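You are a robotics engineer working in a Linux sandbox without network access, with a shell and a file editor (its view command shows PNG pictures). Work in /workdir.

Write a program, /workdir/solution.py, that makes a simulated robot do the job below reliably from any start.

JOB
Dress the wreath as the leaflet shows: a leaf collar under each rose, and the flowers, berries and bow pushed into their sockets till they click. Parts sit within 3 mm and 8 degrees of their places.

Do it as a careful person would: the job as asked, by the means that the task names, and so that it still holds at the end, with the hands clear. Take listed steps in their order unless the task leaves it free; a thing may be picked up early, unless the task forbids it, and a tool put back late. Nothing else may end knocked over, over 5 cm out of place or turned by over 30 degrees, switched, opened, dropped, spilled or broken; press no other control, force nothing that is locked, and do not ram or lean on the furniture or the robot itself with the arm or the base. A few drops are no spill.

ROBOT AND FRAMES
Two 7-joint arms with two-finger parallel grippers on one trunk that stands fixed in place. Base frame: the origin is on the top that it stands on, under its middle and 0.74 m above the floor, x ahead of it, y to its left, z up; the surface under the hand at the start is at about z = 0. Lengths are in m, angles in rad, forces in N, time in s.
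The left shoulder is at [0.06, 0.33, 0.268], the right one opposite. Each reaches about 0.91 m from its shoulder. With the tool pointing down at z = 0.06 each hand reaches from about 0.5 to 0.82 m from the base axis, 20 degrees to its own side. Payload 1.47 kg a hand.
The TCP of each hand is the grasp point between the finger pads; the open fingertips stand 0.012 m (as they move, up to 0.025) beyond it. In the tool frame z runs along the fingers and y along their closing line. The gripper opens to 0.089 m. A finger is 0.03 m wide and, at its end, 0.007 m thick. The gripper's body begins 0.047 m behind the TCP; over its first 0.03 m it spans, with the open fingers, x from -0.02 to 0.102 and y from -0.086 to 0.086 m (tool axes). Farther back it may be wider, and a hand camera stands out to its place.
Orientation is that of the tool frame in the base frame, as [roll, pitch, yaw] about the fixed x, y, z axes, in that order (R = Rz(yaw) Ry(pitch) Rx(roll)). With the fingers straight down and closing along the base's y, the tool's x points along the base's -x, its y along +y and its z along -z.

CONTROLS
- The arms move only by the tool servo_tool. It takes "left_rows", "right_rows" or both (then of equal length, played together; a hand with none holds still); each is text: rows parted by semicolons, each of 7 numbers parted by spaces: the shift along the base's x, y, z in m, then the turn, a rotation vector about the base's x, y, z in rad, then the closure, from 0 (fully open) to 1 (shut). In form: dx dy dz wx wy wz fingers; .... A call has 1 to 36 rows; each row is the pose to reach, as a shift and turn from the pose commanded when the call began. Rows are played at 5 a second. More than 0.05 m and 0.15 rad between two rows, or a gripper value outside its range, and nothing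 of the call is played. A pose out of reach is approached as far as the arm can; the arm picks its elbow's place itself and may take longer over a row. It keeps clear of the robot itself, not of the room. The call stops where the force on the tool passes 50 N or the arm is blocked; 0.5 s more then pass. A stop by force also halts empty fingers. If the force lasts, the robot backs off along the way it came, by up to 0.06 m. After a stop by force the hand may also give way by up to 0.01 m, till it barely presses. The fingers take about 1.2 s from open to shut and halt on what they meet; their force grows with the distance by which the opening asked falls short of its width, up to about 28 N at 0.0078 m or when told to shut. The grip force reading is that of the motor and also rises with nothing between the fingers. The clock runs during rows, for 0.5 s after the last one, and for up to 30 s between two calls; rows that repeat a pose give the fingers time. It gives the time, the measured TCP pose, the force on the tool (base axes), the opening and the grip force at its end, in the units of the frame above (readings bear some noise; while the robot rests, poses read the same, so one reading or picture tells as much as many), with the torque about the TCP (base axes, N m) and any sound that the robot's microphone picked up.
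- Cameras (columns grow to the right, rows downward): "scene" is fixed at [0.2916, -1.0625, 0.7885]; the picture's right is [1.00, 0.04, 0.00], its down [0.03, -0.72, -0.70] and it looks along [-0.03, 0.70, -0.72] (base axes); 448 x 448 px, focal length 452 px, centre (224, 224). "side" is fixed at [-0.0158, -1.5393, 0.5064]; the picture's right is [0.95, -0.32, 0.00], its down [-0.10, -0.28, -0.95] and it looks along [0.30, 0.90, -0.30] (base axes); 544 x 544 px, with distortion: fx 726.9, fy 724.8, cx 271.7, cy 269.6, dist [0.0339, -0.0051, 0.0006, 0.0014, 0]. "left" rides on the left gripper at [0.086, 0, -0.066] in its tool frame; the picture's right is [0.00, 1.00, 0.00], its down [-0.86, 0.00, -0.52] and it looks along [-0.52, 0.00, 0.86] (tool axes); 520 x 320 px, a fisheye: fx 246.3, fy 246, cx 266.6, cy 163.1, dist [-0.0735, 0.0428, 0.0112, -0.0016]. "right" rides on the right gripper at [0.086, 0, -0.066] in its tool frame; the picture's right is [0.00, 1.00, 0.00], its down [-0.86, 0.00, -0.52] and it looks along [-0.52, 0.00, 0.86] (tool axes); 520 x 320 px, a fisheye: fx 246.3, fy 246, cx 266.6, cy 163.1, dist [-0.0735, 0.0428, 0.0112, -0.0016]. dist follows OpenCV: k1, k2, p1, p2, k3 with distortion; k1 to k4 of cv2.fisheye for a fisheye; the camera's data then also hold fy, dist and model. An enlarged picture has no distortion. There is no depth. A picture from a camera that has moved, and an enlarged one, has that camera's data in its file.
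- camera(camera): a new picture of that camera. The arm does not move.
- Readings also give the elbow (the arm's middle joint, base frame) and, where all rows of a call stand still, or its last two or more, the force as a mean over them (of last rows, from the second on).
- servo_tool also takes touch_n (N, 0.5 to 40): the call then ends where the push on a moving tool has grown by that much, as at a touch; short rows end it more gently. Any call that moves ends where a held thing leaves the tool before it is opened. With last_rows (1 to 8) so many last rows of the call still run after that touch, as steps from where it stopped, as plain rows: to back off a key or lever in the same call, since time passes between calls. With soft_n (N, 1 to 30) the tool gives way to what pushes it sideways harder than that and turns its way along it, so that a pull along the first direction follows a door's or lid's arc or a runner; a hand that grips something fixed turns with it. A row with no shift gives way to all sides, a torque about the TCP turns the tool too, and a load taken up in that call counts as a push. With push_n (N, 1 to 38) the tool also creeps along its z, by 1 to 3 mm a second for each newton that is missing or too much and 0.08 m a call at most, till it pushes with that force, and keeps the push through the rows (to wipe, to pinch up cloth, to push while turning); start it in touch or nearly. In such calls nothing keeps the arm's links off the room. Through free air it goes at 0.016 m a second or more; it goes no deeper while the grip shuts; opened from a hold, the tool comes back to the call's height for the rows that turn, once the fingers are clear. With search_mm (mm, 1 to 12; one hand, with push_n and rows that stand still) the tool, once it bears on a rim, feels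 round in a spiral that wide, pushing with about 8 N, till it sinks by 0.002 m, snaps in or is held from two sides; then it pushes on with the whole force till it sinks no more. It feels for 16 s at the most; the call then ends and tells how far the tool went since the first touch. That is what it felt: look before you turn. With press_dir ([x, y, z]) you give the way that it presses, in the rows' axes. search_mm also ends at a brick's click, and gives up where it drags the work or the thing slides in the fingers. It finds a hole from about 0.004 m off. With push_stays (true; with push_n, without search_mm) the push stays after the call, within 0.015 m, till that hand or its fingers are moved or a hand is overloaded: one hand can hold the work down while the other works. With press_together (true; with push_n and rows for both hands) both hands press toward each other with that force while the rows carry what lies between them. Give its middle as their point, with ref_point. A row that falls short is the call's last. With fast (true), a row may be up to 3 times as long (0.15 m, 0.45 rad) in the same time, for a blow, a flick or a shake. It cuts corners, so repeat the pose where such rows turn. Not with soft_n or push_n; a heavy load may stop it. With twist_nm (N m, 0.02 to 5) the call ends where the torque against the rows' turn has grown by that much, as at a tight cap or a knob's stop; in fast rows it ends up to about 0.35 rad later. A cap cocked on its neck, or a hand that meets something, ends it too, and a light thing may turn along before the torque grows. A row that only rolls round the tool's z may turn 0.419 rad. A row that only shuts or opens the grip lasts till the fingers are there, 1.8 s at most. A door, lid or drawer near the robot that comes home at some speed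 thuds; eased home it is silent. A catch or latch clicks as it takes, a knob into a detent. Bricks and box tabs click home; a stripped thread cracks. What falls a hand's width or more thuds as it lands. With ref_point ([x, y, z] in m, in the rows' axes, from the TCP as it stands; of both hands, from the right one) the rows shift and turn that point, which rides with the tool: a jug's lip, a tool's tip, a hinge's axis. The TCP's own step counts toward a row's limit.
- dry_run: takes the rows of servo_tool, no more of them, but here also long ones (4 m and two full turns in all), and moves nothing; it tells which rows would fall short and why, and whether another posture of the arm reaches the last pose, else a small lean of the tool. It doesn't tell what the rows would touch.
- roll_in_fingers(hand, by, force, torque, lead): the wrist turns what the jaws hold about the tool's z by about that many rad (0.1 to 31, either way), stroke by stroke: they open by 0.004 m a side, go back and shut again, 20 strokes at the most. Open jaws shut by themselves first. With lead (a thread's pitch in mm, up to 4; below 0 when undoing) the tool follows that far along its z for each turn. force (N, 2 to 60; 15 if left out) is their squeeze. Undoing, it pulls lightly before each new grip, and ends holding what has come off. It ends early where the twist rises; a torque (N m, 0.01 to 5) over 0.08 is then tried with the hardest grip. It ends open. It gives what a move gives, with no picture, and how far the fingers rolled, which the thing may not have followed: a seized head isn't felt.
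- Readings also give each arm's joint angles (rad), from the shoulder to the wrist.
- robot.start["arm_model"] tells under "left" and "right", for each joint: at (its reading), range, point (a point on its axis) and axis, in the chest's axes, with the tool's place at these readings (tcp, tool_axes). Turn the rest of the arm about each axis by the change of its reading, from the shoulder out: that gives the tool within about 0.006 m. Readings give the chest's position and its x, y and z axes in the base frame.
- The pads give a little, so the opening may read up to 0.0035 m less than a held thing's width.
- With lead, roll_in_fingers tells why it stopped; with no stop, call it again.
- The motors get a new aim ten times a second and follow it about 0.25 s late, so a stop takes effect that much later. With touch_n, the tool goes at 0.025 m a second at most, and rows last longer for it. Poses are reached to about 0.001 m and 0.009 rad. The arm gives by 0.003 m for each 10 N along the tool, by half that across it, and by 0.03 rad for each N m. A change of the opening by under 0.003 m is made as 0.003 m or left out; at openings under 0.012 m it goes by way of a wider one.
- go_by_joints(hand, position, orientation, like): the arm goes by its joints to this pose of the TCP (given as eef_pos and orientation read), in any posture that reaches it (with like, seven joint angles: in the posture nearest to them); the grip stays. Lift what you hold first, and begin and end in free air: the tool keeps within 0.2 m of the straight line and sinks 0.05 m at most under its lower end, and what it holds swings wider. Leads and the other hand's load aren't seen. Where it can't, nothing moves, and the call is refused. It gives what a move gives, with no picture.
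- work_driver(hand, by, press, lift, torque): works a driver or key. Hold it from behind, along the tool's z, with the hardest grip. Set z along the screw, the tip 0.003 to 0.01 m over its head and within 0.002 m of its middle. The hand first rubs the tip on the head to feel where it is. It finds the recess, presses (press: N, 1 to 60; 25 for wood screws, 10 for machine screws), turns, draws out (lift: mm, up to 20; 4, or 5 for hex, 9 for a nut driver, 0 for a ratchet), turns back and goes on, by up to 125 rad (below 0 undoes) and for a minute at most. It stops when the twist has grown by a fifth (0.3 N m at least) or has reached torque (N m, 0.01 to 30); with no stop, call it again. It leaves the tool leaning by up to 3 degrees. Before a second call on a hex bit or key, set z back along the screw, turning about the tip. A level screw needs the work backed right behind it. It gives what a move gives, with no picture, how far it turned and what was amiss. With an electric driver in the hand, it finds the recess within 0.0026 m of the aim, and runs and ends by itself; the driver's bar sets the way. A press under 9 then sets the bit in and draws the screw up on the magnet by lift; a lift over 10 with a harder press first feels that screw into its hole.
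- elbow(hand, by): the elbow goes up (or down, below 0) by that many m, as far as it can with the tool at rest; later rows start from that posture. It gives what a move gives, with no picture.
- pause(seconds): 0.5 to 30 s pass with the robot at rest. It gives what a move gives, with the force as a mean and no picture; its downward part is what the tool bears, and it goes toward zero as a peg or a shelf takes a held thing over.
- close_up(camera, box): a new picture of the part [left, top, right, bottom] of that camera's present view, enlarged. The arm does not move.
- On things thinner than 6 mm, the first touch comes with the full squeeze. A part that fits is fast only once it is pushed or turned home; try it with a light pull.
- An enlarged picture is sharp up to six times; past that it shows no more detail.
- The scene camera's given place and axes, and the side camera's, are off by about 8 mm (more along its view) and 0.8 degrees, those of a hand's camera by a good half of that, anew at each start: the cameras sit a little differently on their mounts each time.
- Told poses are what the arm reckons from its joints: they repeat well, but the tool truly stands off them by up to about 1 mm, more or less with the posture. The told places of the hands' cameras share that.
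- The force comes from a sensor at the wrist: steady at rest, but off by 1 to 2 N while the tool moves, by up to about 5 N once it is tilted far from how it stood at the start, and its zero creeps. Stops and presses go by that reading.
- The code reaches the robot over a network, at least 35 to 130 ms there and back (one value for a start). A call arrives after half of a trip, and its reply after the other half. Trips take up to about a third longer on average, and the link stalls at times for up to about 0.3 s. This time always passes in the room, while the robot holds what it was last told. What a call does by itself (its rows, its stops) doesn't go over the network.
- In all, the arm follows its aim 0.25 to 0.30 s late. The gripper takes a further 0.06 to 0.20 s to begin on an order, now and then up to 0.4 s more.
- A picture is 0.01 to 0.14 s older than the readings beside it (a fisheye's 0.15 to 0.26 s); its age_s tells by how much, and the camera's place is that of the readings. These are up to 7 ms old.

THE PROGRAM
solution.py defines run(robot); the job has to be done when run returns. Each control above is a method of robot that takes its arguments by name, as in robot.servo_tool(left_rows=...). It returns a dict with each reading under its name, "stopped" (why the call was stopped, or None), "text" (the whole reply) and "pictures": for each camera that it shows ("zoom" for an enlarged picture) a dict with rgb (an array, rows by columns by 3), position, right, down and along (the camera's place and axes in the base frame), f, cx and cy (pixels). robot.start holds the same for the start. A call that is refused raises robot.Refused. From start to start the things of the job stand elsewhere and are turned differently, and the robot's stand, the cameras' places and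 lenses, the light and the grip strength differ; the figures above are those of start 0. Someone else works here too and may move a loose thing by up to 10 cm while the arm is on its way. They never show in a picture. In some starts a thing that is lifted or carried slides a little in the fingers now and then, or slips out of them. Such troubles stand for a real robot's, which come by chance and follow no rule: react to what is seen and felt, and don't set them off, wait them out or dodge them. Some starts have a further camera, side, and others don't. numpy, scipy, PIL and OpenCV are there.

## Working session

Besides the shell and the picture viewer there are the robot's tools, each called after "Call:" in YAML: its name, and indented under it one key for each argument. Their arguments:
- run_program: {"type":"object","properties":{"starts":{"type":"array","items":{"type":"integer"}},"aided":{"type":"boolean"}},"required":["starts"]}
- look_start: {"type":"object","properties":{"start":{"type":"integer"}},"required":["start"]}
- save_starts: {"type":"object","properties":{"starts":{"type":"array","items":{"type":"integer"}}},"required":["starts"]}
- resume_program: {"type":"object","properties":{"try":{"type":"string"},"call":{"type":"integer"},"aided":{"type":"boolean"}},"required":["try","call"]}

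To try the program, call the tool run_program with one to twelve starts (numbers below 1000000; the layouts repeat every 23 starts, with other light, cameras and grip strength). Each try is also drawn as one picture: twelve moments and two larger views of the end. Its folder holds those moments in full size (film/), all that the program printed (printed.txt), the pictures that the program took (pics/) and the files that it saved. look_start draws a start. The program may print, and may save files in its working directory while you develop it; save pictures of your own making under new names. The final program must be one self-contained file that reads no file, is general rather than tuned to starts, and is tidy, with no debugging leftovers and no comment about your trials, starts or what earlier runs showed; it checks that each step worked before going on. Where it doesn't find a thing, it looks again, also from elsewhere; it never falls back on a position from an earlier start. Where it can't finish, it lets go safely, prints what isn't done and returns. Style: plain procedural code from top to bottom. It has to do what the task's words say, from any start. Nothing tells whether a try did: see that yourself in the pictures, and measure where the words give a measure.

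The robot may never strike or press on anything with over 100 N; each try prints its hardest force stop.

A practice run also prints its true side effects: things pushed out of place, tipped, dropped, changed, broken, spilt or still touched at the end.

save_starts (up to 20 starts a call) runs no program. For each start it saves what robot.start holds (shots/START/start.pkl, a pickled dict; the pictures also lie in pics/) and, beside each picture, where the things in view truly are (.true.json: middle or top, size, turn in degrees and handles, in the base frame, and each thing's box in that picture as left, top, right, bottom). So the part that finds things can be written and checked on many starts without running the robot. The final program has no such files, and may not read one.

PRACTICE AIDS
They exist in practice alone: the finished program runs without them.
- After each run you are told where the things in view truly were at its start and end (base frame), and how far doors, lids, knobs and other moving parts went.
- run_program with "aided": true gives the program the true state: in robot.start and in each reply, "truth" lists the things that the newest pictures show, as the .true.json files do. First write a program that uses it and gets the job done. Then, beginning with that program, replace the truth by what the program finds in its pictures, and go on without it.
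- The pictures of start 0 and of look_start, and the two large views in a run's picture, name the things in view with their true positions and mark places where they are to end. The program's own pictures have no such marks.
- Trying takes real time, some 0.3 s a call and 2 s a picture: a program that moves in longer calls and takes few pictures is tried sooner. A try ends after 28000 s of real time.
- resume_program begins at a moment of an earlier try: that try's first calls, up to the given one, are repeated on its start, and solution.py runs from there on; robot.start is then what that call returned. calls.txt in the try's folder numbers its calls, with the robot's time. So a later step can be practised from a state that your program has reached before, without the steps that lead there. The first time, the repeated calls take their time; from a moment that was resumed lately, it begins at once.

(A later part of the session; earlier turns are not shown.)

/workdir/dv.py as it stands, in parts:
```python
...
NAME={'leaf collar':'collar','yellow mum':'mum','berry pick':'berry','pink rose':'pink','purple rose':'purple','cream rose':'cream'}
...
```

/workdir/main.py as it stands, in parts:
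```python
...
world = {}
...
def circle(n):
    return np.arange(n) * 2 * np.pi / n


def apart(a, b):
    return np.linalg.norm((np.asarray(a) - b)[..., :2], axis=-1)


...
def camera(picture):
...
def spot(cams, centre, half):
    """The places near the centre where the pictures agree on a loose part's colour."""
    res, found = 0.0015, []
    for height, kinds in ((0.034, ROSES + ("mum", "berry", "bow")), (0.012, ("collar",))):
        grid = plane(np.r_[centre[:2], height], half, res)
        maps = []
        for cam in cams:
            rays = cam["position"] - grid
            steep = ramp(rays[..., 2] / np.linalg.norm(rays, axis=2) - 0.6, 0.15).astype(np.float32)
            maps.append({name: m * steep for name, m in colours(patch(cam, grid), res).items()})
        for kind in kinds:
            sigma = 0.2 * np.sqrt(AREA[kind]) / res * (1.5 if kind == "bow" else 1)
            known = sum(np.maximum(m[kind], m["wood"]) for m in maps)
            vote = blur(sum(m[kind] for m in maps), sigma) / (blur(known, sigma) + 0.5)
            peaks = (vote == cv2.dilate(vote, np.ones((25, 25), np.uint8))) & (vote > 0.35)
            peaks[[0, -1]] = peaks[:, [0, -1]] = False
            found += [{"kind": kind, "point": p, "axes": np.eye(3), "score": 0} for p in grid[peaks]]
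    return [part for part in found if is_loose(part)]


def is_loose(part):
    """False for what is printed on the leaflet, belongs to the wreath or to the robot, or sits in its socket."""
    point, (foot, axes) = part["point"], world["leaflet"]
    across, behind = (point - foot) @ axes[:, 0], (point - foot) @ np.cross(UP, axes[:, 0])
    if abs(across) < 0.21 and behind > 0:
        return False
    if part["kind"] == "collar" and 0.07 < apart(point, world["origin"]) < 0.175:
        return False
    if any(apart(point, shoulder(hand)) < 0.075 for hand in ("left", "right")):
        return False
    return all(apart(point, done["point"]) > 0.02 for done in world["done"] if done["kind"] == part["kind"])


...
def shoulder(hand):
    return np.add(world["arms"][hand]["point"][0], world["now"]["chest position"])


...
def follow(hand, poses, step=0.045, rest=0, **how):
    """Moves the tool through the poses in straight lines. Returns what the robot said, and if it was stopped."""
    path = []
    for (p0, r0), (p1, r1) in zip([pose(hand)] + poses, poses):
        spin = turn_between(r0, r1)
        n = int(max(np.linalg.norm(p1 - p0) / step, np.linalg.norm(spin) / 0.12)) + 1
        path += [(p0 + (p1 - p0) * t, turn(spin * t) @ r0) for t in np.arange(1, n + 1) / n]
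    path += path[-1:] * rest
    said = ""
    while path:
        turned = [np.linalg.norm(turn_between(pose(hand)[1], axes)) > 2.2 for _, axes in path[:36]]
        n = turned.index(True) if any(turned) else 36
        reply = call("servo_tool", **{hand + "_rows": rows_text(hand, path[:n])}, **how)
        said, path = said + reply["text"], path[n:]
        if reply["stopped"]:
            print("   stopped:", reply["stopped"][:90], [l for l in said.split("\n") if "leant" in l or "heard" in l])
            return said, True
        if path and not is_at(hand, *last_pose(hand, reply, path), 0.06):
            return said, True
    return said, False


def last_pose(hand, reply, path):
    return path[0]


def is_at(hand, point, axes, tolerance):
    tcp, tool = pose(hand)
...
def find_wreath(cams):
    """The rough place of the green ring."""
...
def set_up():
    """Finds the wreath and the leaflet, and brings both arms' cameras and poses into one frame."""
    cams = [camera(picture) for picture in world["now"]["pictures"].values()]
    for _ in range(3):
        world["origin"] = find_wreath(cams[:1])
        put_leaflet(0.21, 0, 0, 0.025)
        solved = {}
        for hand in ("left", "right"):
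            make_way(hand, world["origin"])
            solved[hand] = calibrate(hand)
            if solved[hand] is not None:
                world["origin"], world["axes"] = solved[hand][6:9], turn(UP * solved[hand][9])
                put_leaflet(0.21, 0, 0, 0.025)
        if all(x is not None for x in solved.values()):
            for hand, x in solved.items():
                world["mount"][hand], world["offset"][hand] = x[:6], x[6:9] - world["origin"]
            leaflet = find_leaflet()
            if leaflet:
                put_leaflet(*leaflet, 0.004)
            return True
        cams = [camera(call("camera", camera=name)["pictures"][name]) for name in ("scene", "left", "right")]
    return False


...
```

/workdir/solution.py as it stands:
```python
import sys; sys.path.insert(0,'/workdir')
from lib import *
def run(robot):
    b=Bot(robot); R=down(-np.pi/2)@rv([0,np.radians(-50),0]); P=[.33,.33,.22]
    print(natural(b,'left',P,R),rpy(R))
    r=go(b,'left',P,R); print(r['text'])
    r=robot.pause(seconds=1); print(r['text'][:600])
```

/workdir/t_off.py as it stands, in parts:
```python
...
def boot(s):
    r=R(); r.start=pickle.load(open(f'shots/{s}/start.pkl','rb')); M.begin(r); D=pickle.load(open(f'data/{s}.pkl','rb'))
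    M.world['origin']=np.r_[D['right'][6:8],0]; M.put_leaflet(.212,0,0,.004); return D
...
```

```bash
cd /workdir && sed -n 780,1100p main.py; cat t_off.py; cat dv.py
```

```text
def look(hand, point, first):
    """Fits all the loose parts near the point. False if the hand cannot get a good look."""
    cams = views_of(hand, np.r_[point[:2], 0.03], 0.14, 0.19, 0.13, first)
    if len(cams) < 2:
        return False
    fitted = [fit(part["kind"], cams, part["point"]) for part in spot(cams, point, 0.12)]
    found = []
    for part in sorted(fitted, key=lambda part: -part["score"]):
        is_new = all(np.linalg.norm(part["point"] - other["point"]) > 0.025 for other in found)
        if is_new and part["score"] > 0.35 and 0 < part["point"][2] < 0.09 and is_loose(part):
            found.append(part)
    world["parts"] = found + [old for old in world["parts"] if apart(old["point"], point) > 0.07
                              and all(apart(old["point"], new["point"]) > 0.025 for new in found)]
    print("   look", hand, [describe(p) for p in fitted])
    return True


def describe(p):
    return "%s %s %.0fdeg %.2f" % (p["kind"], (p["point"] * 1000).round(1), np.degrees(np.arccos(np.clip(p["axes"][2, 2], -1, 1))), p.get("score", 0))


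# ---------------------------------------------------------------- picking up and putting down

MOST_LEAN = 1.0


def grasps(part):
    """Ways to grip a part across its axis; those with the tool along the axis and upright cost least."""
    kind, options = part["kind"], []
    axes = part["axes"]
    if kind not in ("bow", "collar") and axes[2, 2] > 0.95:
        axes = np.eye(3)
    elif kind != "bow":
        axes = swing(UP, axes[:, 2]) @ turn(UP * (bearing(axes[:, 2]) + np.pi / 2))
    for spin in circle(2 if kind == "bow" else 24):
        for askew in (0, 0.2, -0.2) if kind == "collar" else np.arange(-12, 12) * np.pi / 12:
            tool = axes @ facing(spin + np.pi / 2, askew)
            if lean_of(tool) > MOST_LEAN:
                continue
            cost = abs(askew) + 0.5 * lean_of(tool) + max(0, lean_of(tool) - 0.5) + 0.7 * abs(tool[2, 1])
            for rank, depth in enumerate(DEPTHS[kind]):
                for side in (0,) if kind == "bow" else (0, 0.006, -0.006):
                    point = part["point"] - tool @ [side, 0, fingertip(WIDTH[kind]) - depth]
                    options.append((cost + 0.15 * rank + 30 * abs(side), point, tool))
    return options


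def boxes_for(kind):
    return hand_boxes(WIDTH[kind] + 0.012, fingertip(WIDTH[kind]))


def backed_off(point, axes):
    return point + axes[:, 2] * 0.055 / axes[2, 2]


def holds(hand):
    held = world["held"][hand]
    if held and world["now"][hand + "_grip_width"] < 0.55 * WIDTH[held["kind"]]:
        print("   lost the", held["kind"])
        world["held"][hand] = None
    return world["held"][hand] is not None


def let_go(hand, kind):
    """Opens just enough and draws the fingers back along themselves."""
    world["held"][hand] = None
    grip(hand, max(WIDTH[kind], world["now"][hand + "_grip_width"]) + 0.011)
    tcp, tool = pose(hand)
    follow(hand, [(backed_off(tcp, tool), tool)], step=0.015)


def is_still_there(hand, part):
    views = [view(snap(hand, part["point"], 0.07), part["kind"], part["point"], 0.5 * MM)]
    score, point, _ = climb(part["kind"], views, part["point"], part["axes"], 0.002, 0.0002, 2)
    print("   check", round(score, 2), ((point - part["point"]) * 1000).round(1))
    return score > 0.25 and apart(point, part["point"]) < 0.005


def pick(hand, part, least):
    """Picks the part up. None if the hand has no way to it, else whether it worked."""
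    kind = part["kind"]
    cloud = obstacles(part["point"], [other for other in world["parts"] if other is not part])
    for point, axes in itertools.islice(choices(hand, grasps(part), boxes_for(kind), cloud, least), 25):
        if travel(hand, backed_off(point, axes), axes, [(point, axes)]):
            break
    else:
        return None
    print("   grasp lean %.0f askew %.0f room %.1f" % (np.degrees(lean_of(axes)), np.degrees(np.arccos(np.clip(-axes[:, 2] @ part["axes"][:, 2], -1, 1))), 1000 * room(boxes_for(kind), point, axes, cloud)), world["now"][hand + "_joint angles"])
    grip(hand, WIDTH[kind] + 0.012)
    if not is_still_there(hand, part):
        return False
    follow(hand, [(point, axes)], step=0.005, touch_n=4)
    if not is_at(hand, point, axes, 0.003):
        print("   short by", ((pose(hand)[0] - point) * 1000).round(1))
        let_go(hand, kind)
        return False
    if not world["now"]["stopped"]:
        settle(hand, point, axes)
    width = grip(hand, 0.0)
    print("   width", width, world["now"][hand + "_ft_force"])
    if not 0.6 < width / WIDTH[kind] < 1.2:
        let_go(hand, kind)
        return False
    tcp, tool = pose(hand)
    world["held"][hand] = {"kind": kind, "point": (part["point"] - tcp) @ tool * [1, 0, 1], "axes": tool.T @ part["axes"]}
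    world["parts"] = [other for other in world["parts"] if other is not part]
    shift(hand, 0.03 * UP, step=0.01)
    return holds(hand)


def tool_for(held, point, axes):
    """The tool's pose that puts the held part at a pose."""
    tool = axes @ held["axes"].T
    return point - tool @ held["point"], tool


def lay_down(hand):
    """Puts the held part on a free place of the board, as nearly upright as the hand can lean."""
    held = world["held"][hand]
    kind, options = held["kind"], []
    places = kit(plane(np.array([0, 0.29, BOARD_TOP]), (0.1, 0.06), 0.02).reshape(-1, 3))
    space = np.min([apart(places, part["point"]) for part in world["parts"]] + [np.full(len(places), 0.12)], 0)
    place = places[np.argmax(space - 0.05 * apart(places, kit([0, 0.27, 0])))]
    for spin in circle(24):
        upright = turn(UP * spin)
        fingers = (upright @ held["axes"].T)[:, 2]
        for tilt in np.arange(0, 2.4, 0.15):
            axes = turn(unit(np.cross(UP, fingers) + 1e-9) * tilt) @ upright
            drop = corners({"kind": kind, "point": np.zeros(3), "axes": axes})[:, 2].min()
            point, tool = tool_for(held, place - drop * UP, axes)
            if lean_of(tool) <= MOST_LEAN:
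                options.append((tilt, point, tool))
    make_way(hand, place)
    for point, tool in itertools.islice(choices(hand, options, boxes_for(kind), obstacles(place, world["parts"]), 0.002), 25):
        if travel(hand, point + 0.02 * UP, tool, [(point, tool)]) or not holds(hand):
            break
    else:
        return False
    if holds(hand):
        follow(hand, [(point - 0.004 * UP, tool)], step=0.002, touch_n=2.5)
        print("   laid down, lean %.0f, height %.1f" % (np.degrees(lean_of(tool)), 1000 * (pose(hand)[0] - point)[2]))
        let_go(hand, kind)
        world["parts"].append({"kind": kind, "point": place + 0.02 * UP, "axes": np.eye(3), "score": 0})
    return True


# ---------------------------------------------------------------- fitting a part to the wreath

def measure():
    """Measures how the part sits in the right hand: the left camera watches while the hand turns it round."""
    held, cams = world["held"]["right"], []
    middle, side = kit([-0.03, 0.30, 0.128]), bearing(world["axes"][:, 0]) + 0.87
    watcher = facing(side, -0.38)
    eye = middle + 0.27 * heading(side) + 0.1 * UP - watcher @ world["lens"]["left"]["position"]
    if not (is_at("left", eye, watcher, 0.005) or travel("left", eye, watcher)):
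        return False
    angles = side + np.array([-2.25, -0.75, 0.75, 2.25])
    for angle in angles[::-1] if world["now"]["right_joint angles"][6] < 0 else angles:
        if travel("right", middle - facing(angle) @ held["point"], facing(angle)) and holds("right"):
            cams.append(seen_from(snap("left", middle - 0.005 * UP, 0.06 if held["kind"] == "bow" else 0.047), *pose("right")))
        if not holds("right"):
            return False
    if len(cams) < 3:
        return False
    part = fit_held(held, cams)
    print("   measured", describe(part), "was", describe(held))
    if part["score"] < 0.2:
        return False
    world["held"]["right"] = part
    return True


def fit_held(held, cams):
    """Fits the held part, and with it how far aside the one arm stands from where the other reckons."""
    kind = held["kind"]
    part = fit(kind, cams, held["point"], held["axes"])
    point, axes = part["point"], part["axes"]
    views = [view(cam, kind, point, 0.25 * MM, 12) for cam in cams]
    for _ in range(3):
        shifted = [[v | {"centre": v["centre"] + [d, 0]} for v in views] for d in np.arange(-8, 8.1, 0.5)]
        views = max(shifted, key=lambda vs: match(kind, vs, point, axes))
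        _, point, axes = climb(kind, views, point, axes, 0.0004, 0.00005)
    print("   aside", (views[0]["centre"][0] - views[0]["centre"][1]) * 0.25)
    return part | {"point": point, "axes": axes}


def approach(hand, sockets):
    """Brings the held part, upright, just above the first of the sockets that the hand can serve."""
    held = world["held"][hand]
    kind = held["kind"]
    for socket in sockets:
        seat, options = seated(kind, socket), []
        for spin in circle(1 if kind == "bow" else 36):
            point, tool = tool_for(held, seat["point"], seat["axes"] @ turn(UP * spin))
            if lean_of(tool) <= MOST_LEAN:
                options.append((0, point, tool))
        cloud = obstacles(seat["point"], world["parts"])
        for point, tool in itertools.islice(choices(hand, options, boxes_for(kind), cloud, 0.002), 12):
            above = point + (SOCKET_TOP - SEAT + 0.006) * UP
            if travel(hand, above, tool, [(point, tool), (backed_off(point, tool), tool)]):
                settle(hand, above, tool)
                print("   socket", socket, "lean %.0f room %.1f" % (np.degrees(lean_of(tool)), 1000 * room(boxes_for(kind), point, tool, cloud)), ((pose(hand)[0] - above) * 1000).round(1))
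                return socket, point
            if not holds(hand):
                return None
    return None


def insert(hand, home):
    """Lowers the held part from above its socket to the tool's point home. True if it went on, or clicked in."""
    kind = world["held"][hand]["kind"]

    def height():
        print("   height %.1f" % (1000 * (pose(hand)[0] - home)[2]), world["now"][hand + "_ft_force"])
        return (pose(hand)[0] - home)[2]

    said, _ = shift(hand, -(height() + 0.001) * UP, step=0.0015, touch_n=5)
    if holds(hand) and height() > 0.006:
        said += shift(hand, np.zeros(3), push_n=8, search_mm=4, press_dir=[0, 0, -1])[0]
        print("   search", said.split("\n")[-1][:200])
    if holds(hand) and height() < 0.006:
        if kind == "collar":
            return True
        for push in (10, 15):
            if "snap" not in said:
                said += shift(hand, -0.008 * UP, step=0.001, touch_n=push)[0]
                height()
        if "snap" in said:
            return True
    shift(hand, 0.025 * UP, step=0.005)
    return False


def fit_to_wreath(hand, jobs):
    """Puts the held part where it belongs, or else lays it down to be gripped better."""
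    kind = world["held"][hand]["kind"]
    sockets = sorted((socket for k, socket in jobs if k == kind), reverse=hand == "left")
    for _ in range(1 if kind == "collar" else 2 if hand == "right" else 0):
        if not holds(hand) or (kind != "collar" and not measure()):
            break
        target = approach(hand, sockets)
        if target is None:
            break
        if holds(hand) and insert(hand, target[1]):
            let_go(hand, kind)
            jobs.remove((kind, target[0]))
            world["done"].append(seated(kind, target[0]))
            print("%s in socket %d at %.0f s" % (kind, target[0], world["now"]["clock"]))
            return
    if holds(hand):
        lay_down(hand)


def do_step(jobs):
    """Works through the jobs (kind, socket) of one step of the leaflet, striking out those that are done."""
    tried, surveys = [], 0

    def failures(part):
        return sum(apart(part["point"], point) < 0.03 for point in tried)

    for _ in range(12 + 4 * len(jobs)):
        if not jobs or any(world["held"].values()):
            return
        kinds = [kind for kind, _ in jobs]
        wanted = [part for part in world["parts"] if part["kind"] in kinds and failures(part) < 4]
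        if not wanted:
            surveys += 1
            if surveys > 4:
                return
            survey(0.7 * surveys)
            continue
        part = min(wanted, key=lambda p: (failures(p), kinds.index(p["kind"]), apart(p["point"], kit([0, 0.15, 0]))))
        kind, count, picked = part["kind"], failures(part), None
        print(describe(part), count)
        far = kind == "collar" and in_kit(part["point"])[1] > 0.36
        for hand in ("left", "right") if far else ("right", "left"):
            if not look(hand, part["point"], 0.25 * count):
                continue
            near = [p for p in world["parts"] if p["kind"] == kind and apart(p["point"], part["point"]) < 0.04]
            if not near:
                break
            part = min(near, key=lambda p: apart(p["point"], part["point"]))
            picked = pick(hand, part, 0.0015 - 0.001 * count)
            if picked is not None:
                break
        if picked:
            fit_to_wreath(hand, jobs)
        else:
            tried.append(part["point"])


def begin(robot):
    start, hands = robot.start, ("left", "right")
    world.update(robot=robot, now=dict(start), arms=start["arm_model"], axes=np.eye(3), parts=[], done=[],
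                 offset=dict.fromkeys(hands, np.zeros(3)), mount=dict.fromkeys(hands, np.zeros(6)),
                 opening=dict.fromkeys(hands, 0.0888), held=dict.fromkeys(hands))
    world["lens"] = {hand: seen_from(camera(start["pictures"][hand]), *pose(hand)) for hand in hands}


def run(robot):
    begin(robot)
    steps = [[("collar", socket) for socket, kind in enumerate(LAYOUT) if kind in ROSES]]
    for kinds in (ROSES, ("bow", "berry", "mum")):
        steps.append([(kind, socket) for kind in kinds for socket in range(14) if LAYOUT[socket] == kind])
    if set_up():
        survey(0.0)
        for jobs in steps:
            do_step(jobs)
            if jobs:
                break
    for hand in ("left", "right"):
        park(hand)
    left_over = ["%s at socket %d" % job for jobs in steps for job in jobs]
    print("Not done: " + ", ".join(left_over) if left_over else "The wreath is dressed.")
from dv import *
import main as M, lib
class R: pass
def boot(s):
    r=R(); r.start=pickle.load(open(f'shots/{s}/start.pkl','rb')); M.begin(r); D=pickle.load(open(f'data/{s}.pkl','rb'))
    M.world['origin']=np.r_[D['right'][6:8],0]; M.put_leaflet(.212,0,0,.004); return D
if __name__=='__main__':
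  for s in range(23):
    D=boot(s); P=M.world['now']['pictures']; c=M.world['origin']
    e=[M.apart(M.find_wreath([M.camera(P[k]) for k in ks]),c)*1000 for ks in(['scene'],['scene','left'],list(P))]
    t0=time.time(); x=M.solve_mount([M.camera(p) for h,p in D['cal'] if h=='right'],c+[.03,-.03,0]); t1=time.time()
    F=M.spot([M.camera(p) for p in D['over']],c,(.36,.64)); t2=time.time()
    miss=[(NAME[t['name']],t['tilt']) for t in D['truth'] if not any(f['kind']==NAME[t['name']] and M.apart(f['point'],t['centre'])<.02 for f in F)]
    from collections import Counter
    n=Counter(f['kind'] for f in F); n.subtract(dict(cream=2,pink=2,purple=2,mum=4,berry=3,bow=1,collar=6))
    print(s,np.round(e),'%.1f %.1f'%(t1-t0,t2-t1),'miss',miss,{k:v for k,v in n.items() if v})
# dev helpers
import pickle,numpy as np,cv2,time,sys
np.set_printoptions(precision=4,suppress=True,linewidth=170)
NAME={'leaf collar':'collar','yellow mum':'mum','berry pick':'berry','pink rose':'pink','purple rose':'purple','cream rose':'cream'}
HEIGHT={'collar':.014,'mum':.0405,'berry':.044,'pink':.0465,'purple':.0465,'cream':.0465,'bow':.04}
def conv(S,p):
    c={'position':np.array(p['position']),'axes':np.stack([p['right'],p['down'],p['along']],1),'f':np.array([p['f'],p.get('fy',p['f'])]),'centre':np.array([p['cx'],p['cy']])-.5,'rgb':p['rgb']}
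    if p.get('model')=='fisheye': c['dist']=p['dist']
    c['tints']=S.tints(p['rgb']); return c
def best3(S,T,X):
    out=[]
    for k in range(0,len(T),4 if len(T)>4 else 2):
        G=T[k:k+(4 if len(T)>4 else 2)]
        def marg(c):
            uv=S.project(c,X); return min(*uv,*(np.array(c['rgb'].shape[1::-1])-uv))
        c=max(G,key=marg)
        if marg(c)>0: out.append(c)
    return out
def draw(S,kind,cam,p,R,rad=.05,n=150):
    d=S.unit(p-cam['position']); U=S.unit(np.cross(d,[0,0,1.])); V=np.cross(d,U); g=np.arange(-n//2,n//2)*2*rad/n
    o=S.sample(cam,cam['rgb'],p+g[None,:,None]*U+g[:,None,None]*V); o=(255*(o/255.)**.7).astype(np.uint8)
    v={'position':cam['position'],'axes':np.stack([U,V,d],1),'f':np.linalg.norm(p-cam['position'])/(2*rad/n),'centre':np.array([n//2,n//2])}
    for name,P in S.SHAPES[kind]:
        uv=S.project(v,(P-S.MIDDLE[kind]*S.UP)@R.T+p); cv2.polylines(o,[cv2.convexHull(np.rint(uv*16).astype(np.int32))],True,(255,255,255) if name=='head' else (0,255,255),1,cv2.LINE_AA,4)
    return o
def sheet(rows,cols,out='v/m.png'):
    h=max(r.shape[0] for r in rows); w=max(r.shape[1] for r in rows); n=(len(rows)+cols-1)//cols; M=np.zeros((h*n,w*cols,3),np.uint8)
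    for i,r in enumerate(rows): M[i//cols*h:i//cols*h+r.shape[0],i%cols*w:i%cols*w+r.shape[1]]=r
    cv2.imwrite(out,M[...,::-1])
def label(o,t): o=np.ascontiguousarray(o); cv2.putText(o,t,(3,12),0,.42,(255,255,0),1,cv2.LINE_AA); return o
```

View /workdir/start0/pics/000_scene.png

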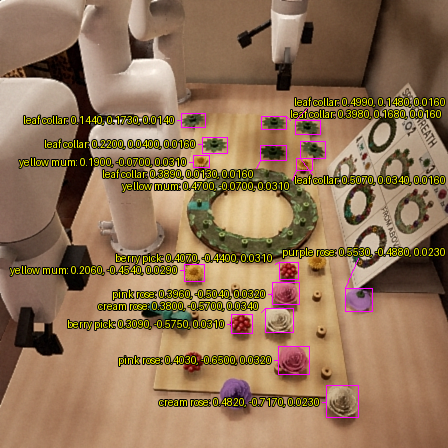

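```bash
cd /workdir && python - <<'E'
import re
s=open('main.py').read()
s=s.replace('world["origin"] = find_wreath(cams[:1])','world["origin"] = find_wreath(cams)')
s=s.replace('''            found += [{"kind": kind, "point": p, "axes": np.eye(3), "score": 0} for p in grid[peaks]]''','''            found += [{"kind": kind, "point": p, "axes": np.eye(3), "score": v} for p, v in zip(grid[peaks], vote[peaks])]''')
open('main.py','w').write(s)
E
cat > t_spot.py <<'E'
from t_off import *
import collections
T=collections.defaultdict(list);Fa=collections.defaultdict(list)
for s in range(23):
    D=boot(s); c=M.world['origin']
    F=M.spot([M.camera(p) for p in D['over']],c,(.36,.64))
    for f in F:
        ok=any(f['kind']==NAME[t['name']] and M.apart(f['point'],t['centre'])<.02 for t in D['truth'])
        (T if ok else Fa)[f['kind']].append((round(float(f['score']),2),s,*(f['point']-c)[:2].round(2).tolist()))
for k in T:
    print(k,'true',sorted(T[k])[:6]); 
print(sorted(Fa['cream'])[::-1][:60])
print(np.histogram([x[0] for x in Fa['cream']],np.arange(.3,1.01,.05)))
print(np.histogram([x[0] for x in T['cream']],np.arange(.3,1.01,.05)))
E
time python t_spot.py
```

```text
cream true [(0.51, 12, 0.2, -0.44), (0.6, 15, -0.1, -0.32), (0.6, 15, 0.05, -0.32), (0.64, 12, -0.02, -0.47), (0.66, 16, 0.18, -0.48), (0.66, 17, 0.04, -0.2)]
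pink true [(0.76, 22, 0.07, -0.29), (0.77, 12, 0.01, -0.21), (0.78, 10, 0.01, -0.25), (0.79, 5, 0.06, -0.25), (0.79, 15, 0.02, -0.25), (0.8, 17, -0.04, -0.19)]
purple true [(0.63, 0, 0.21, -0.26), (0.82, 4, 0.13, -0.22), (0.83, 5, 0.19, -0.25), (0.83, 8, -0.17, -0.27), (0.83, 16, 0.18, -0.26), (0.83, 20, 0.17, -0.25)]
mum true [(0.66, 21, -0.17, 0.2), (0.7, 4, -0.14, 0.18), (0.75, 15, -0.18, 0.2), (0.77, 6, -0.15, 0.19), (0.77, 10, -0.18, 0.26), (0.77, 11, -0.14, 0.17)]
berry true [(0.36, 14, -0.09, -0.36), (0.55, 3, 0.01, -0.25), (0.55, 13, 0.02, -0.36), (0.61, 3, -0.08, -0.31), (0.79, 7, 0.06, -0.28), (0.82, 5, -0.18, -0.31)]
collar true [(0.7, 5, -0.19, 0.41), (0.72, 5, 0.13, 0.47), (0.72, 11, -0.19, 0.44), (0.72, 12, 0.06, 0.2), (0.72, 15, -0.17, 0.4), (0.72, 16, 0.16, 0.28)]
[(0.79, 16, 0.13, 0.03), (0.79, 15, 0.01, -0.13), (0.78, 16, 0.06, -0.12), (0.78, 15, -0.04, -0.13), (0.77, 10, 0.01, -0.13), (0.76, 16, -0.03, -0.14), (0.76, 15, 0.12, 0.03), (0.75, 16, 0.07, 0.12), (0.75, 10, -0.04, -0.12), (0.74, 16, 0.13, -0.03), (0.74, 16, 0.11, 0.07), (0.74, 16, 0.01, 0.13), (0.74, 12, -0.04, -0.12), (0.73, 16, 0.1, -0.08), (0.73, 15, 0.06, -0.11), (0.73, 12, 0.12, 0.03), (0.72, 18, 0.01, -0.13), (0.72, 16, 0.02, -0.13), (0.72, 15, 0.13, -0.03), (0.72, 15, 0.11, -0.08), (0.72, 10, 0.12, 0.03), (0.71, 18, 0.12, 0.03), (0.71, 12, 0.06, -0.11), (0.71, 10, 0.06, -0.12), (0.71, 5, -0.04, -0.12), (0.7, 20, -0.28, 0.23), (0.7, 18, -0.05, -0.12), (0.7, 12, 0.1, -0.08), (0.7, 12, 0.02, -0.13), (0.69, 22, -0.28, 0.23), (0.69, 14, -0.27, 0.23), (0.69, 12, 0.13, -0.03), (0.69, 8, -0.28, 0.23), (0.69, 0, -0.28, 0.23), (0.68, 19, -0.28, 0.22), (0.68, 16, -0.05, 0.12), (0.68, 13, -0.28, 0.24), (0.68, 10, 0.13, -0.03), (0.68, 10, 0.11, -0.07), (0.68, 10, -0.1, -0.1), (0.68, 6, 0.12, 0.03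), (0.68, 3, -0.28, 0.25), (0.68, 2, -0.27, 0.24), (0.67, 18, -0.1, -0.1), (0.67, 15, -0.09, -0.1), (0.67, 9, -0.28, 0.24), (0.67, 6, -0.04, -0.13), (0.66, 21, -0.28, 0.23), (0.66, 19, 0.21, -0.04), (0.66, 17, -0.33, 0.23), (0.66, 15, 0.1, 0.08), (0.66, 11, -0.28, 0.22), (0.66, 7, 0.12, 0.03), (0.66, 6, 0.01, -0.13), (0.66, 5, 0.01, -0.13), (0.66, 4, -0.28, 0.22), (0.66, 1, -0.33, 0.17), (0.65, 11, -0.35, 0.24), (0.64, 22, 0.23, -0.23), (0.64, 12, -0.34, 0.25)]
(array([  0, 117,  77,  69,  62,  39,  34,  29,  20,   9,   0,   0,   0,   0]), array([0.3 , 0.35, 0.4 , 0.45, 0.5 , 0.55, 0.6 , 0.65, 0.7 , 0.75, 0.8 , 0.85, 0.9 , 0.95, 1.  ]))
(array([ 0,  0,  0,  0,  1,  0,  3,  7,  4, 14, 16,  1,  0,  0]), array([0.3 , 0.35, 0.4 , 0.45, 0.5 , 0.55, 0.6 , 0.65, 0.7 , 0.75, 0.8 , 0.85, 0.9 , 0.95, 1.  ]))
real	0m24.066s
user	0m23.922s
sys	0m1.358s
```

```bash
cd /workdir && cat > t_spot.py <<'E'
from t_off import *
import collections
img=np.full((700,1400,3),255,np.uint8)
def px(p): return (int(700-p[1]*1000),int(350-p[0]*1000))
cv2.circle(img,px((0,0)),130,(200,200,200),2); cv2.rectangle(img,px((.175,.46)),px((-.175,-.46)),(200,200,200),2)
for s in range(23):
    D=boot(s); c=M.world['origin']
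    F=M.spot([M.camera(p) for p in D['over']],c,(.36,.64))
    for f in F:
        ok=any(f['kind']==NAME[t['name']] and M.apart(f['point'],t['centre'])<.02 for t in D['truth'])
        col={'cream':(0,0,0),'bow':(0,160,160),'berry':(255,0,0),'mum':(220,180,0),'purple':(120,0,200),'pink':(255,100,180),'collar':(0,160,0)}[f['kind']]
        if not ok: cv2.circle(img,px(f['point']-c),int(2+20*(f['score']-.35)),col,1)
        else: cv2.circle(img,px(f['point']-c),2,(150,150,255),-1)
cv2.imwrite('v/m.png',img[...,::-1])
E
time python t_spot.py
```

```text
real	0m27.311s
user	0m27.142s
sys	0m1.468s
```

View /workdir/v/m.png

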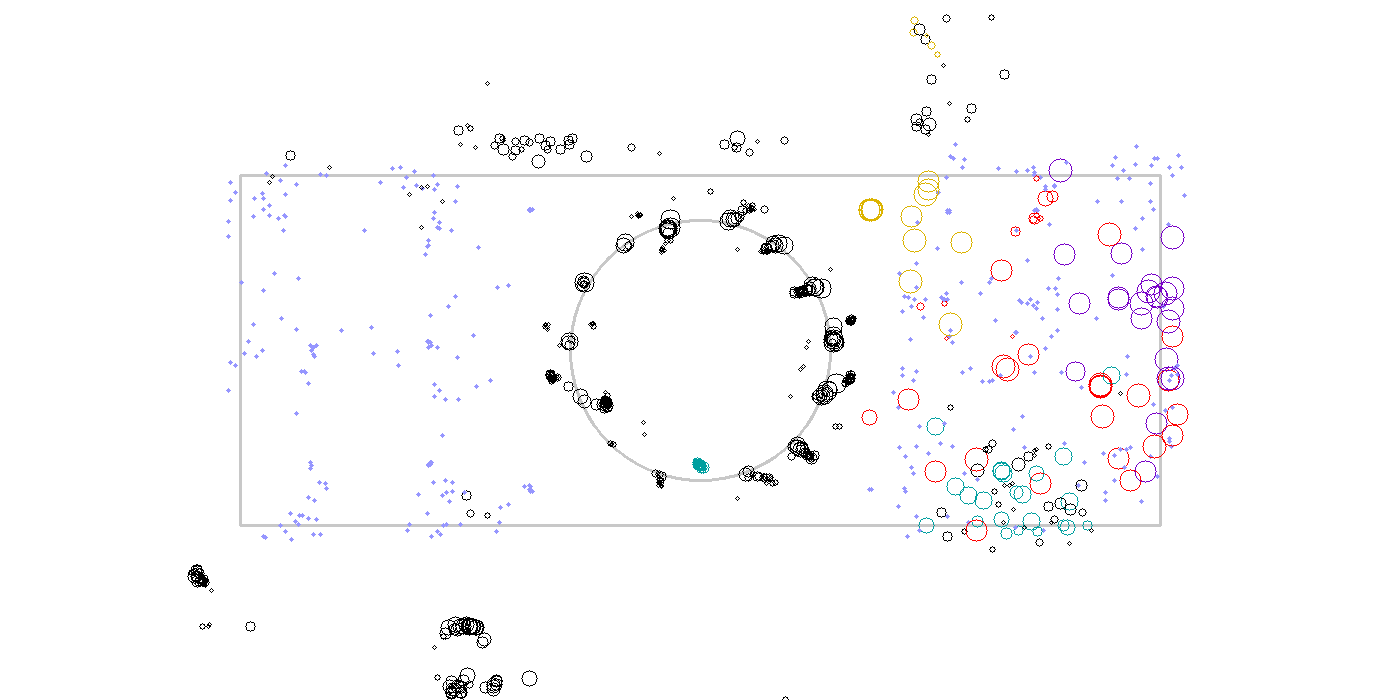

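```bash
cd /workdir && python - <<'E'
s=open('main.py').read()
s=s.replace('''    if part["kind"] == "collar" and 0.07 < apart(point, world["origin"]) < 0.175:
        return False
    if any(apart(point, shoulder(hand)) < 0.075 for hand in ("left", "right")):
        return False
''','''    if part["kind"] in ("collar", "cream", "bow") and 0.075 < apart(point, world["origin"]) < 0.17:
        return False
    if min(apart(point, shoulder("left")), apart(point, shoulder("right")), apart(point, np.zeros(3)) - 0.05) < 0.075:
        return False
''')
s=s.replace('''& (vote > 0.35)
''','''& (vote > (0.47 if kind == "cream" else 0.3))
''')
s=s.replace('''def last_pose(hand, reply, path):
    return path[0]


''','')
s=s.replace('*last_pose(hand, reply, path), 0.06','*path[0], 0.06')
open('main.py','w').write(s)
E
cp main.py solution.py
```

```text
(no output)
```

Call:
run_program:
  starts: [0]

```text
start 0: the program ran to its end; ended at 612 s after 418 calls; force stops 1, the hardest at 72 N; side effects: none; picture: runs/012_start0/film.png
truly, at the start (base frame, m): leaf collar middle [0.22, 0.04, 0.016], turned -90.0 degrees; leaf collar middle [0.144, 0.173, 0.014], turned -56.0 degrees; leaf collar middle [0.389, 0.013, 0.016], turned 155.0 degrees; leaf collar middle [0.398, 0.168, 0.016], turned 100.0 degrees; leaf collar middle [0.507, 0.034, 0.016], turned -110.0 degrees; leaf collar middle [0.499, 0.148, 0.016], turned -7.0 degrees; yellow mum middle [0.19, -0.07, 0.031], turned -90.0 degrees; purple rose middle [0.553, -0.488, 0.023], turned 54.0 degrees; berry pick middle [0.407, -0.44, 0.031], turned -81.0 degrees; pink rose middle [0.403, -0.65, 0.032], turned 120.0 degrees; yellow mum middle [0.47, -0.07, 0.031], turned -90.0 degrees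; cream rose middle [0.482, -0.717, 0.023], turned 105.0 degrees; berry pick middle [0.309, -0.575, 0.031], turned -82.0 degrees; cream rose middle [0.38, -0.57, 0.034], turned -90.0 degrees; yellow mum middle [0.206, -0.454, 0.029], turned -78.0 degrees; pink rose middle [0.396, -0.504, 0.032], turned -104.0 degrees
truly, at the end (base frame, m): leaf collar middle [0.443, -0.293, 0.036], turned -108.0 degrees; leaf collar middle [0.14, 0.175, 0.014], turned -56.0 degrees; leaf collar middle [0.361, -0.363, 0.036], turned 151.0 degrees; leaf collar middle [0.257, -0.126, 0.036], turned 63.0 degrees; leaf collar middle [0.255, -0.346, 0.036], turned 33.0 degrees; leaf collar middle [0.365, -0.114, 0.036], turned -28.0 degrees; yellow mum middle [0.186, -0.068, 0.031], turned -90.0 degrees; purple rose middle [0.553, -0.488, 0.023], turned 54.0 degrees; berry pick middle [0.404, -0.437, 0.031], turned -81.0 degrees; pink rose middle [0.4, -0.647, 0.032], turned 121.0 degrees; yellow mum middle [0.466, -0.067, 0.031], turned -90.0 degrees; cream rose middle [0.482, -0.717, 0.023], turned 105.0 degrees; berry pick middle [0.306, -0.572, 0.031], turned -82.0 degrees; cream rose middle [0.377, -0.567, 0.034], turned -90.0 degrees; yellow mum middle [0.203, -0.452, 0.029], turned -77.0 degrees; pink rose middle [0.393, -0.501, 0.032], turned -104.0 degrees
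e [ 552.2 -488.6   11. ] 179deg 1.12', 'mum [ 466.7 -408.1   37.3] 13deg 1.08', 'collar [ 561.1 -489.1    4.9] 87deg -0.04']
collar [147.7 166.4  12. ] 0deg 0.81 1
collar [147.7 166.4  12. ] 0deg 0.81 2
collar [147.7 166.4  12. ] 0deg 0.81 3
   survey 3 [('cream', 0.48, -0.72), ('cream', 0.38, -0.57), ('cream', 0.11, -0.39), ('pink', 0.4, -0.65), ('pink', 0.39, -0.5), ('purple', 0.3, -0.71), ('purple', 0.53, -0.5), ('mum', 0.2, -0.45), ('mum', 0.47, -0.41), ('berry', 0.22, -0.66), ('berry', 0.31, -0.57), ('berry', 0.4, -0.44), ('bow', 0.18, -0.56), ('collar', 0.56, -0.49)]
collar [ 557.2 -486.1   12. ] 0deg 0.30 1
   look right ['cream [ 591.6 -426.1  -46.6] 41deg -0.02', 'purple [ 552.2 -488.7   11. ] 178deg 1.07', 'mum [ 466.2 -407.6   36.2] 7deg 0.75', 'collar [ 548.2 -482.7    4.6] 91deg -0.04']
   survey 3 [('cream', 0.49, -0.71), ('cream', 0.38, -0.57), ('pink', 0.4, -0.65), ('pink', 0.4, -0.5), ('purple', 0.3, -0.71), ('purple', 0.53, -0.5), ('mum', 0.2, -0.45), ('mum', 0.47, -0.41), ('berry', 0.22, -0.66), ('berry', 0.3, -0.57), ('berry', 0.4, -0.44), ('bow', 0.18, -0.56), ('collar', 0.56, -0.49)]
collar [ 557.2 -486.1   12. ] 0deg 0.30 2
   look right ['cream [ 581.8 -441.4  -16.7] 28deg 0.04', 'purple [ 552.2 -489.1   11.3] 179deg 1.11', 'mum [ 466.9 -409.    37.8] 17deg 1.06', 'collar [ 554.6 -485.7    2.2] 93deg -0.06']
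   survey 3 [('cream', 0.48, -0.71), ('cream', 0.37, -0.57), ('pink', 0.4, -0.65), ('pink', 0.39, -0.5), ('purple', 0.3, -0.71), ('purple', 0.53, -0.5), ('mum', 0.2, -0.45), ('mum', 0.47, -0.41), ('berry', 0.22, -0.66), ('berry', 0.31, -0.57), ('berry', 0.4, -0.44), ('bow', 0.18, -0.56), ('collar', 0.56, -0.49)]
collar [ 557.2 -486.1   12. ] 0deg 0.30 3
   look right ['cream [ 582.1 -441.3  -16.3] 24deg 0.19', 'purple [ 552.2 -488.3   11.2] 179deg 1.06', 'mum [ 466.5 -407.7   36.6] 9deg 0.75', 'collar [ 559.7 -490.1    5.1] 89deg -0.04']
   survey 3 [('cream', 0.49, -0.71), ('cream', 0.38, -0.57), ('cream', 0.55, -0.47), ('pink', 0.4, -0.65), ('pink', 0.39, -0.5), ('purple', 0.3, -0.71), ('purple', 0.53, -0.5), ('mum', 0.2, -0.45), ('mum', 0.46, -0.41), ('berry', 0.22, -0.66), ('berry', 0.31, -0.57), ('berry', 0.4, -0.44), ('bow', 0.18, -0.56)]
Not done: collar at socket 8, cream at socket 6, cream at socket 8, pink at socket 4, pink at socket 10, purple at socket 2, purple at socket 12, bow at socket 0, berry at socket 3, berry at socket 7, berry at socket 11, mum at socket 1, mum at socket 5, mum at socket 9, mum at socket 13
```

```bash
cd /workdir && cut -c1-260 runs/012_start0/printed.txt | head -90
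```

```text
   calibrated 4 52 0.19 [ 331.2 -239.9    0.9    1.7]
   stopped: stopped in row 15 (left hand): the force on the tool passed its limit at 72 N (the reading []
   calibrated 4 47 0.16 [ 331.  -239.8    0.  5860.8]
   stopped: stopped in row 17 (left hand): the arm was blocked (forearm on something outside); the com ['the left forearm leant on something, up to 34 N']
   calibrated 4 52 0.16 [ 3.292e+02 -2.401e+02  1.000e-01 -9.000e-01]
   leaflet 1.34 [ 0.21  -0.012  0.03 ]
   survey 6 [('cream', 0.48, -0.71), ('cream', 0.39, -0.57), ('cream', 0.09, -0.26), ('cream', 0.65, -0.03), ('pink', 0.4, -0.65), ('pink', 0.4, -0.5), ('purple', 0.3, -0.71), ('purple', 0.53, -0.5), ('mum', 0.21, -0.45), ('mum', 0.47, -0.41), ('mum', 0.19, -0
collar [381.7  13.4  12. ] 0deg 0.82 0
   look right ['mum [469.6 -70.1  37. ] 8deg 0.92', 'collar [389.1  12.7  18.5] 0deg 1.01']
   grasp lean 0 askew 0 room 5.4 [-0.161, 0.377, 0.997, 2.183, -0.436, 0.798, -2.238]
   check 1.13 [-0.2 -0.5  0. ]
   width 0.0236 [-0.1, -0.1, 0.4]
   socket 4 lean 0 room 6.1 [-0.7 -0.3 -0.2]
   height 20.8 [-0.2, -0.2, 0.3]
   height -1.2 [-0.3, -0.1, 0.4]
   height -1.2 [-0.3, -0.1, 0.4]
collar in socket 4 at 199 s
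collar [221.2  31.4  12. ] 0deg 0.81 0
   look right ['mum [189.7 -70.1  37.1] 3deg 0.95', 'collar [220.1  39.6  18.4] 0deg 0.92']
   grasp lean 0 askew 0 room 5.4 [0.405, 0.002, 0.757, 2.468, 0.0, 0.674, -1.485]
   check 0.92 [0.  0.3 0. ]
   width 0.0228 [-0.2, -0.1, 0.4]
   socket 6 lean 0 room 6.5 [ 0.3  0.1 -0. ]
   height 21.0 [-0.1, 0.0, 0.3]
   stopped: stopped in row 8 (right hand): the force on the tool changed by as much as was asked; the  []
   height 12.8 [-0.4, 0.3, 0.4]
   search stops so far: 2, the hardest at 72 N
   height -3.5 [-0.6, -4.4, 7.4]
collar in socket 6 at 262 s
collar [503.2  31.4  12. ] 0deg 0.83 0
   look right ['cream [623.9 -34.8  42.6] 21deg 0.70', 'mum [469.  -69.9  37.2] 12deg 1.09', 'collar [507.4  33.9  17.7] 17deg 0.92', 'collar [498.9 148.   18. ] 1deg 0.94']
   grasp lean 5 askew 11 room 3.4 [0.695, 0.569, -0.047, 1.642, 0.099, 0.998, 0.604]
   check 0.93 [-0.2  0.   0. ]
   width 0.0224 [0.0, 0.0, 0.4]
   socket 2 lean 12 room 4.2 [ 0.2 -0.   0.1]
   height 21.1 [0.0, -0.1, -0.1]
   stopped: stopped in row 8 (right hand): the force on the tool changed by as much as was asked; the  []
   height 12.9 [-0.5, -0.1, 0.8]
   stopped: stopped in row 1 (right hand): it sank and bears again, or is held from two sides; the com []
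   search stopped in row 1 (right hand): it sank and bears again, or is held from two sides; the commanded pose is now the measured one
   height 4.3 [-0.8, 0.8, 0.8]
collar in socket 2 at 314 s
collar [393.7 166.4  12. ] 0deg 0.83 0
   look left ['collar [497.7 148.9  19.2] 1deg 1.08', 'collar [396.3 168.6  19.3] 1deg 1.04']
   grasp lean 1 askew 0 room 6.1 [0.827, -0.084, -0.391, 2.553, -0.031, 0.677, -2.438]
   check 1.13 [-0.3 -0.8  0. ]
   width 0.024 [-0.3, -0.3, -0.3]
   socket 12 lean 0 room 6.3 [0.2 0.3 0.1]
   height 21.1 [-0.2, -0.2, -0.3]
   stopped: stopped in row 8 (left hand): the force on the tool changed by as much as was asked; the c []
   height 13.6 [-0.3, -0.2, -0.3]
   search stops so far: 2, the hardest at 72 N
   height -3.0 [-0.6, -0.7, 7.0]
collar in socket 12 at 392 s
collar [497.7 148.9  19.2] 1deg 1.08 0
   look left ['collar [494.1 150.9  19.3] 0deg 1.02']
   grasp lean 0 askew 0 room 6.2 [1.213, 0.286, -0.845, 2.213, 0.316, 0.756, 1.791]
   check 0.95 [-0.5  0.   0. ]
   width 0.0236 [-0.7, -0.5, -0.4]
   socket 10 lean 0 room 6.7 [ 0.4 -0.5 -0. ]
   height 21.0 [-0.7, -0.3, -0.3]
   stopped: stopped in row 6 (left hand): the force on the tool changed by as much as was asked; the c []
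   height 16.0 [-0.6, -0.4, 0.3]
   stopped: stopped in row 1 (left hand): it sank and bears again, or is held from two sides; the comm []
   search stopped in row 1 (left hand): it sank and bears again, or is held from two sides; the commanded pose is now the measured one
   height -1.8 [-0.8, -0.5, 0.3]
collar in socket 10 at 441 s
collar [147.7 166.4  12. ] 0deg 0.81 0
collar [ 558.7 -486.1   12. ] 0deg 0.30 0
   look right ['cream [ 580.4 -440.8  -18.6] 12deg -0.00', 'purple [ 552.2 -488.6   11. ] 179deg 1.12', 'mum [ 466.7 -408.1   37.3] 13deg 1.08', 'collar [ 561.1 -489.1    4.9] 87deg -0.04']
collar [147.7 166.4  12. ] 0deg 0.81 1
collar [147.7 166.4  12. ] 0deg 0.81 2
collar [147.7 166.4  12. ] 0deg 0.81 3
   survey 3 [('cream', 0.48, -0.72), ('cream', 0.38, -0.57), ('cream', 0.11, -0.39), ('pink', 0.4, -0.65), ('pink', 0.39, -0.5), ('purple', 0.3, -0.71), ('purple', 0.53, -0.5), ('mum', 0.2, -0.45), ('mum', 0.47, -0.41), ('berry', 0.22, -0.66), ('berry', 0.31, 
collar [ 557.2 -486.1   12. ] 0deg 0.30 1
   look right ['cream [ 591.6 -426.1  -46.6] 41deg -0.02', 'purple [ 552.2 -488.7   11. ] 178deg 1.07', 'mum [ 466.2 -407.6   36.2] 7deg 0.75', 'collar [ 548.2 -482.7    4.6] 91deg -0.04']
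   survey 3 [('cream', 0.49, -0.71), ('cream', 0.38, -0.57), ('pink', 0.4, -0.65), ('pink', 0.4, -0.5), ('purple', 0.3, -0.71), ('purple', 0.53, -0.5), ('mum', 0.2, -0.45), ('mum', 0.47, -0.41), ('berry', 0.22, -0.66), ('berry', 0.3, -0.57), ('berry', 0.4, -0.
collar [ 557.2 -486.1   12. ] 0deg 0.30 2
   look right ['cream [ 581.8 -441.4  -16.7] 28deg 0.04', 'purple [ 552.2 -489.1   11.3] 179deg 1.11', 'mum [ 466.9 -409.    37.8] 17deg 1.06', 'collar [ 554.6 -485.7    2.2] 93deg -0.06']
   survey 3 [('cream', 0.48, -0.71), ('cream', 0.37, -0.57), ('pink', 0.4, -0.65), ('pink', 0.39, -0.5), ('purple', 0.3, -0.71), ('purple', 0.53, -0.5), ('mum', 0.2, -0.45), ('mum', 0.47, -0.41), ('berry', 0.22, -0.66), ('berry', 0.31, -0.57), ('berry', 0.4, -
collar [ 557.2 -486.1   12. ] 0deg 0.30 3
   look right ['cream [ 582.1 -441.3  -16.3] 24deg 0.19', 'purple [ 552.2 -488.3   11.2] 179deg 1.06', 'mum [ 466.5 -407.7   36.6] 9deg 0.75', 'collar [ 559.7 -490.1    5.1] 89deg -0.04']
   survey 3 [('cream', 0.49, -0.71), ('cream', 0.38, -0.57), ('cream', 0.55, -0.47), ('pink', 0.4, -0.65), ('pink', 0.39, -0.5), ('purple', 0.3, -0.71), ('purple', 0.53, -0.5), ('mum', 0.2, -0.45), ('mum', 0.46, -0.41), ('berry', 0.22, -0.66), ('berry', 0.31, 
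Not done: collar at socket 8, cream at socket 6, cream at socket 8, pink at socket 4, pink at socket 10, purple at socket 2, purple at socket 12, bow at socket 0, berry at socket 3, berry at socket 7, berry at socket 11, mum at socket 1, mum at socket 5, mum a
```

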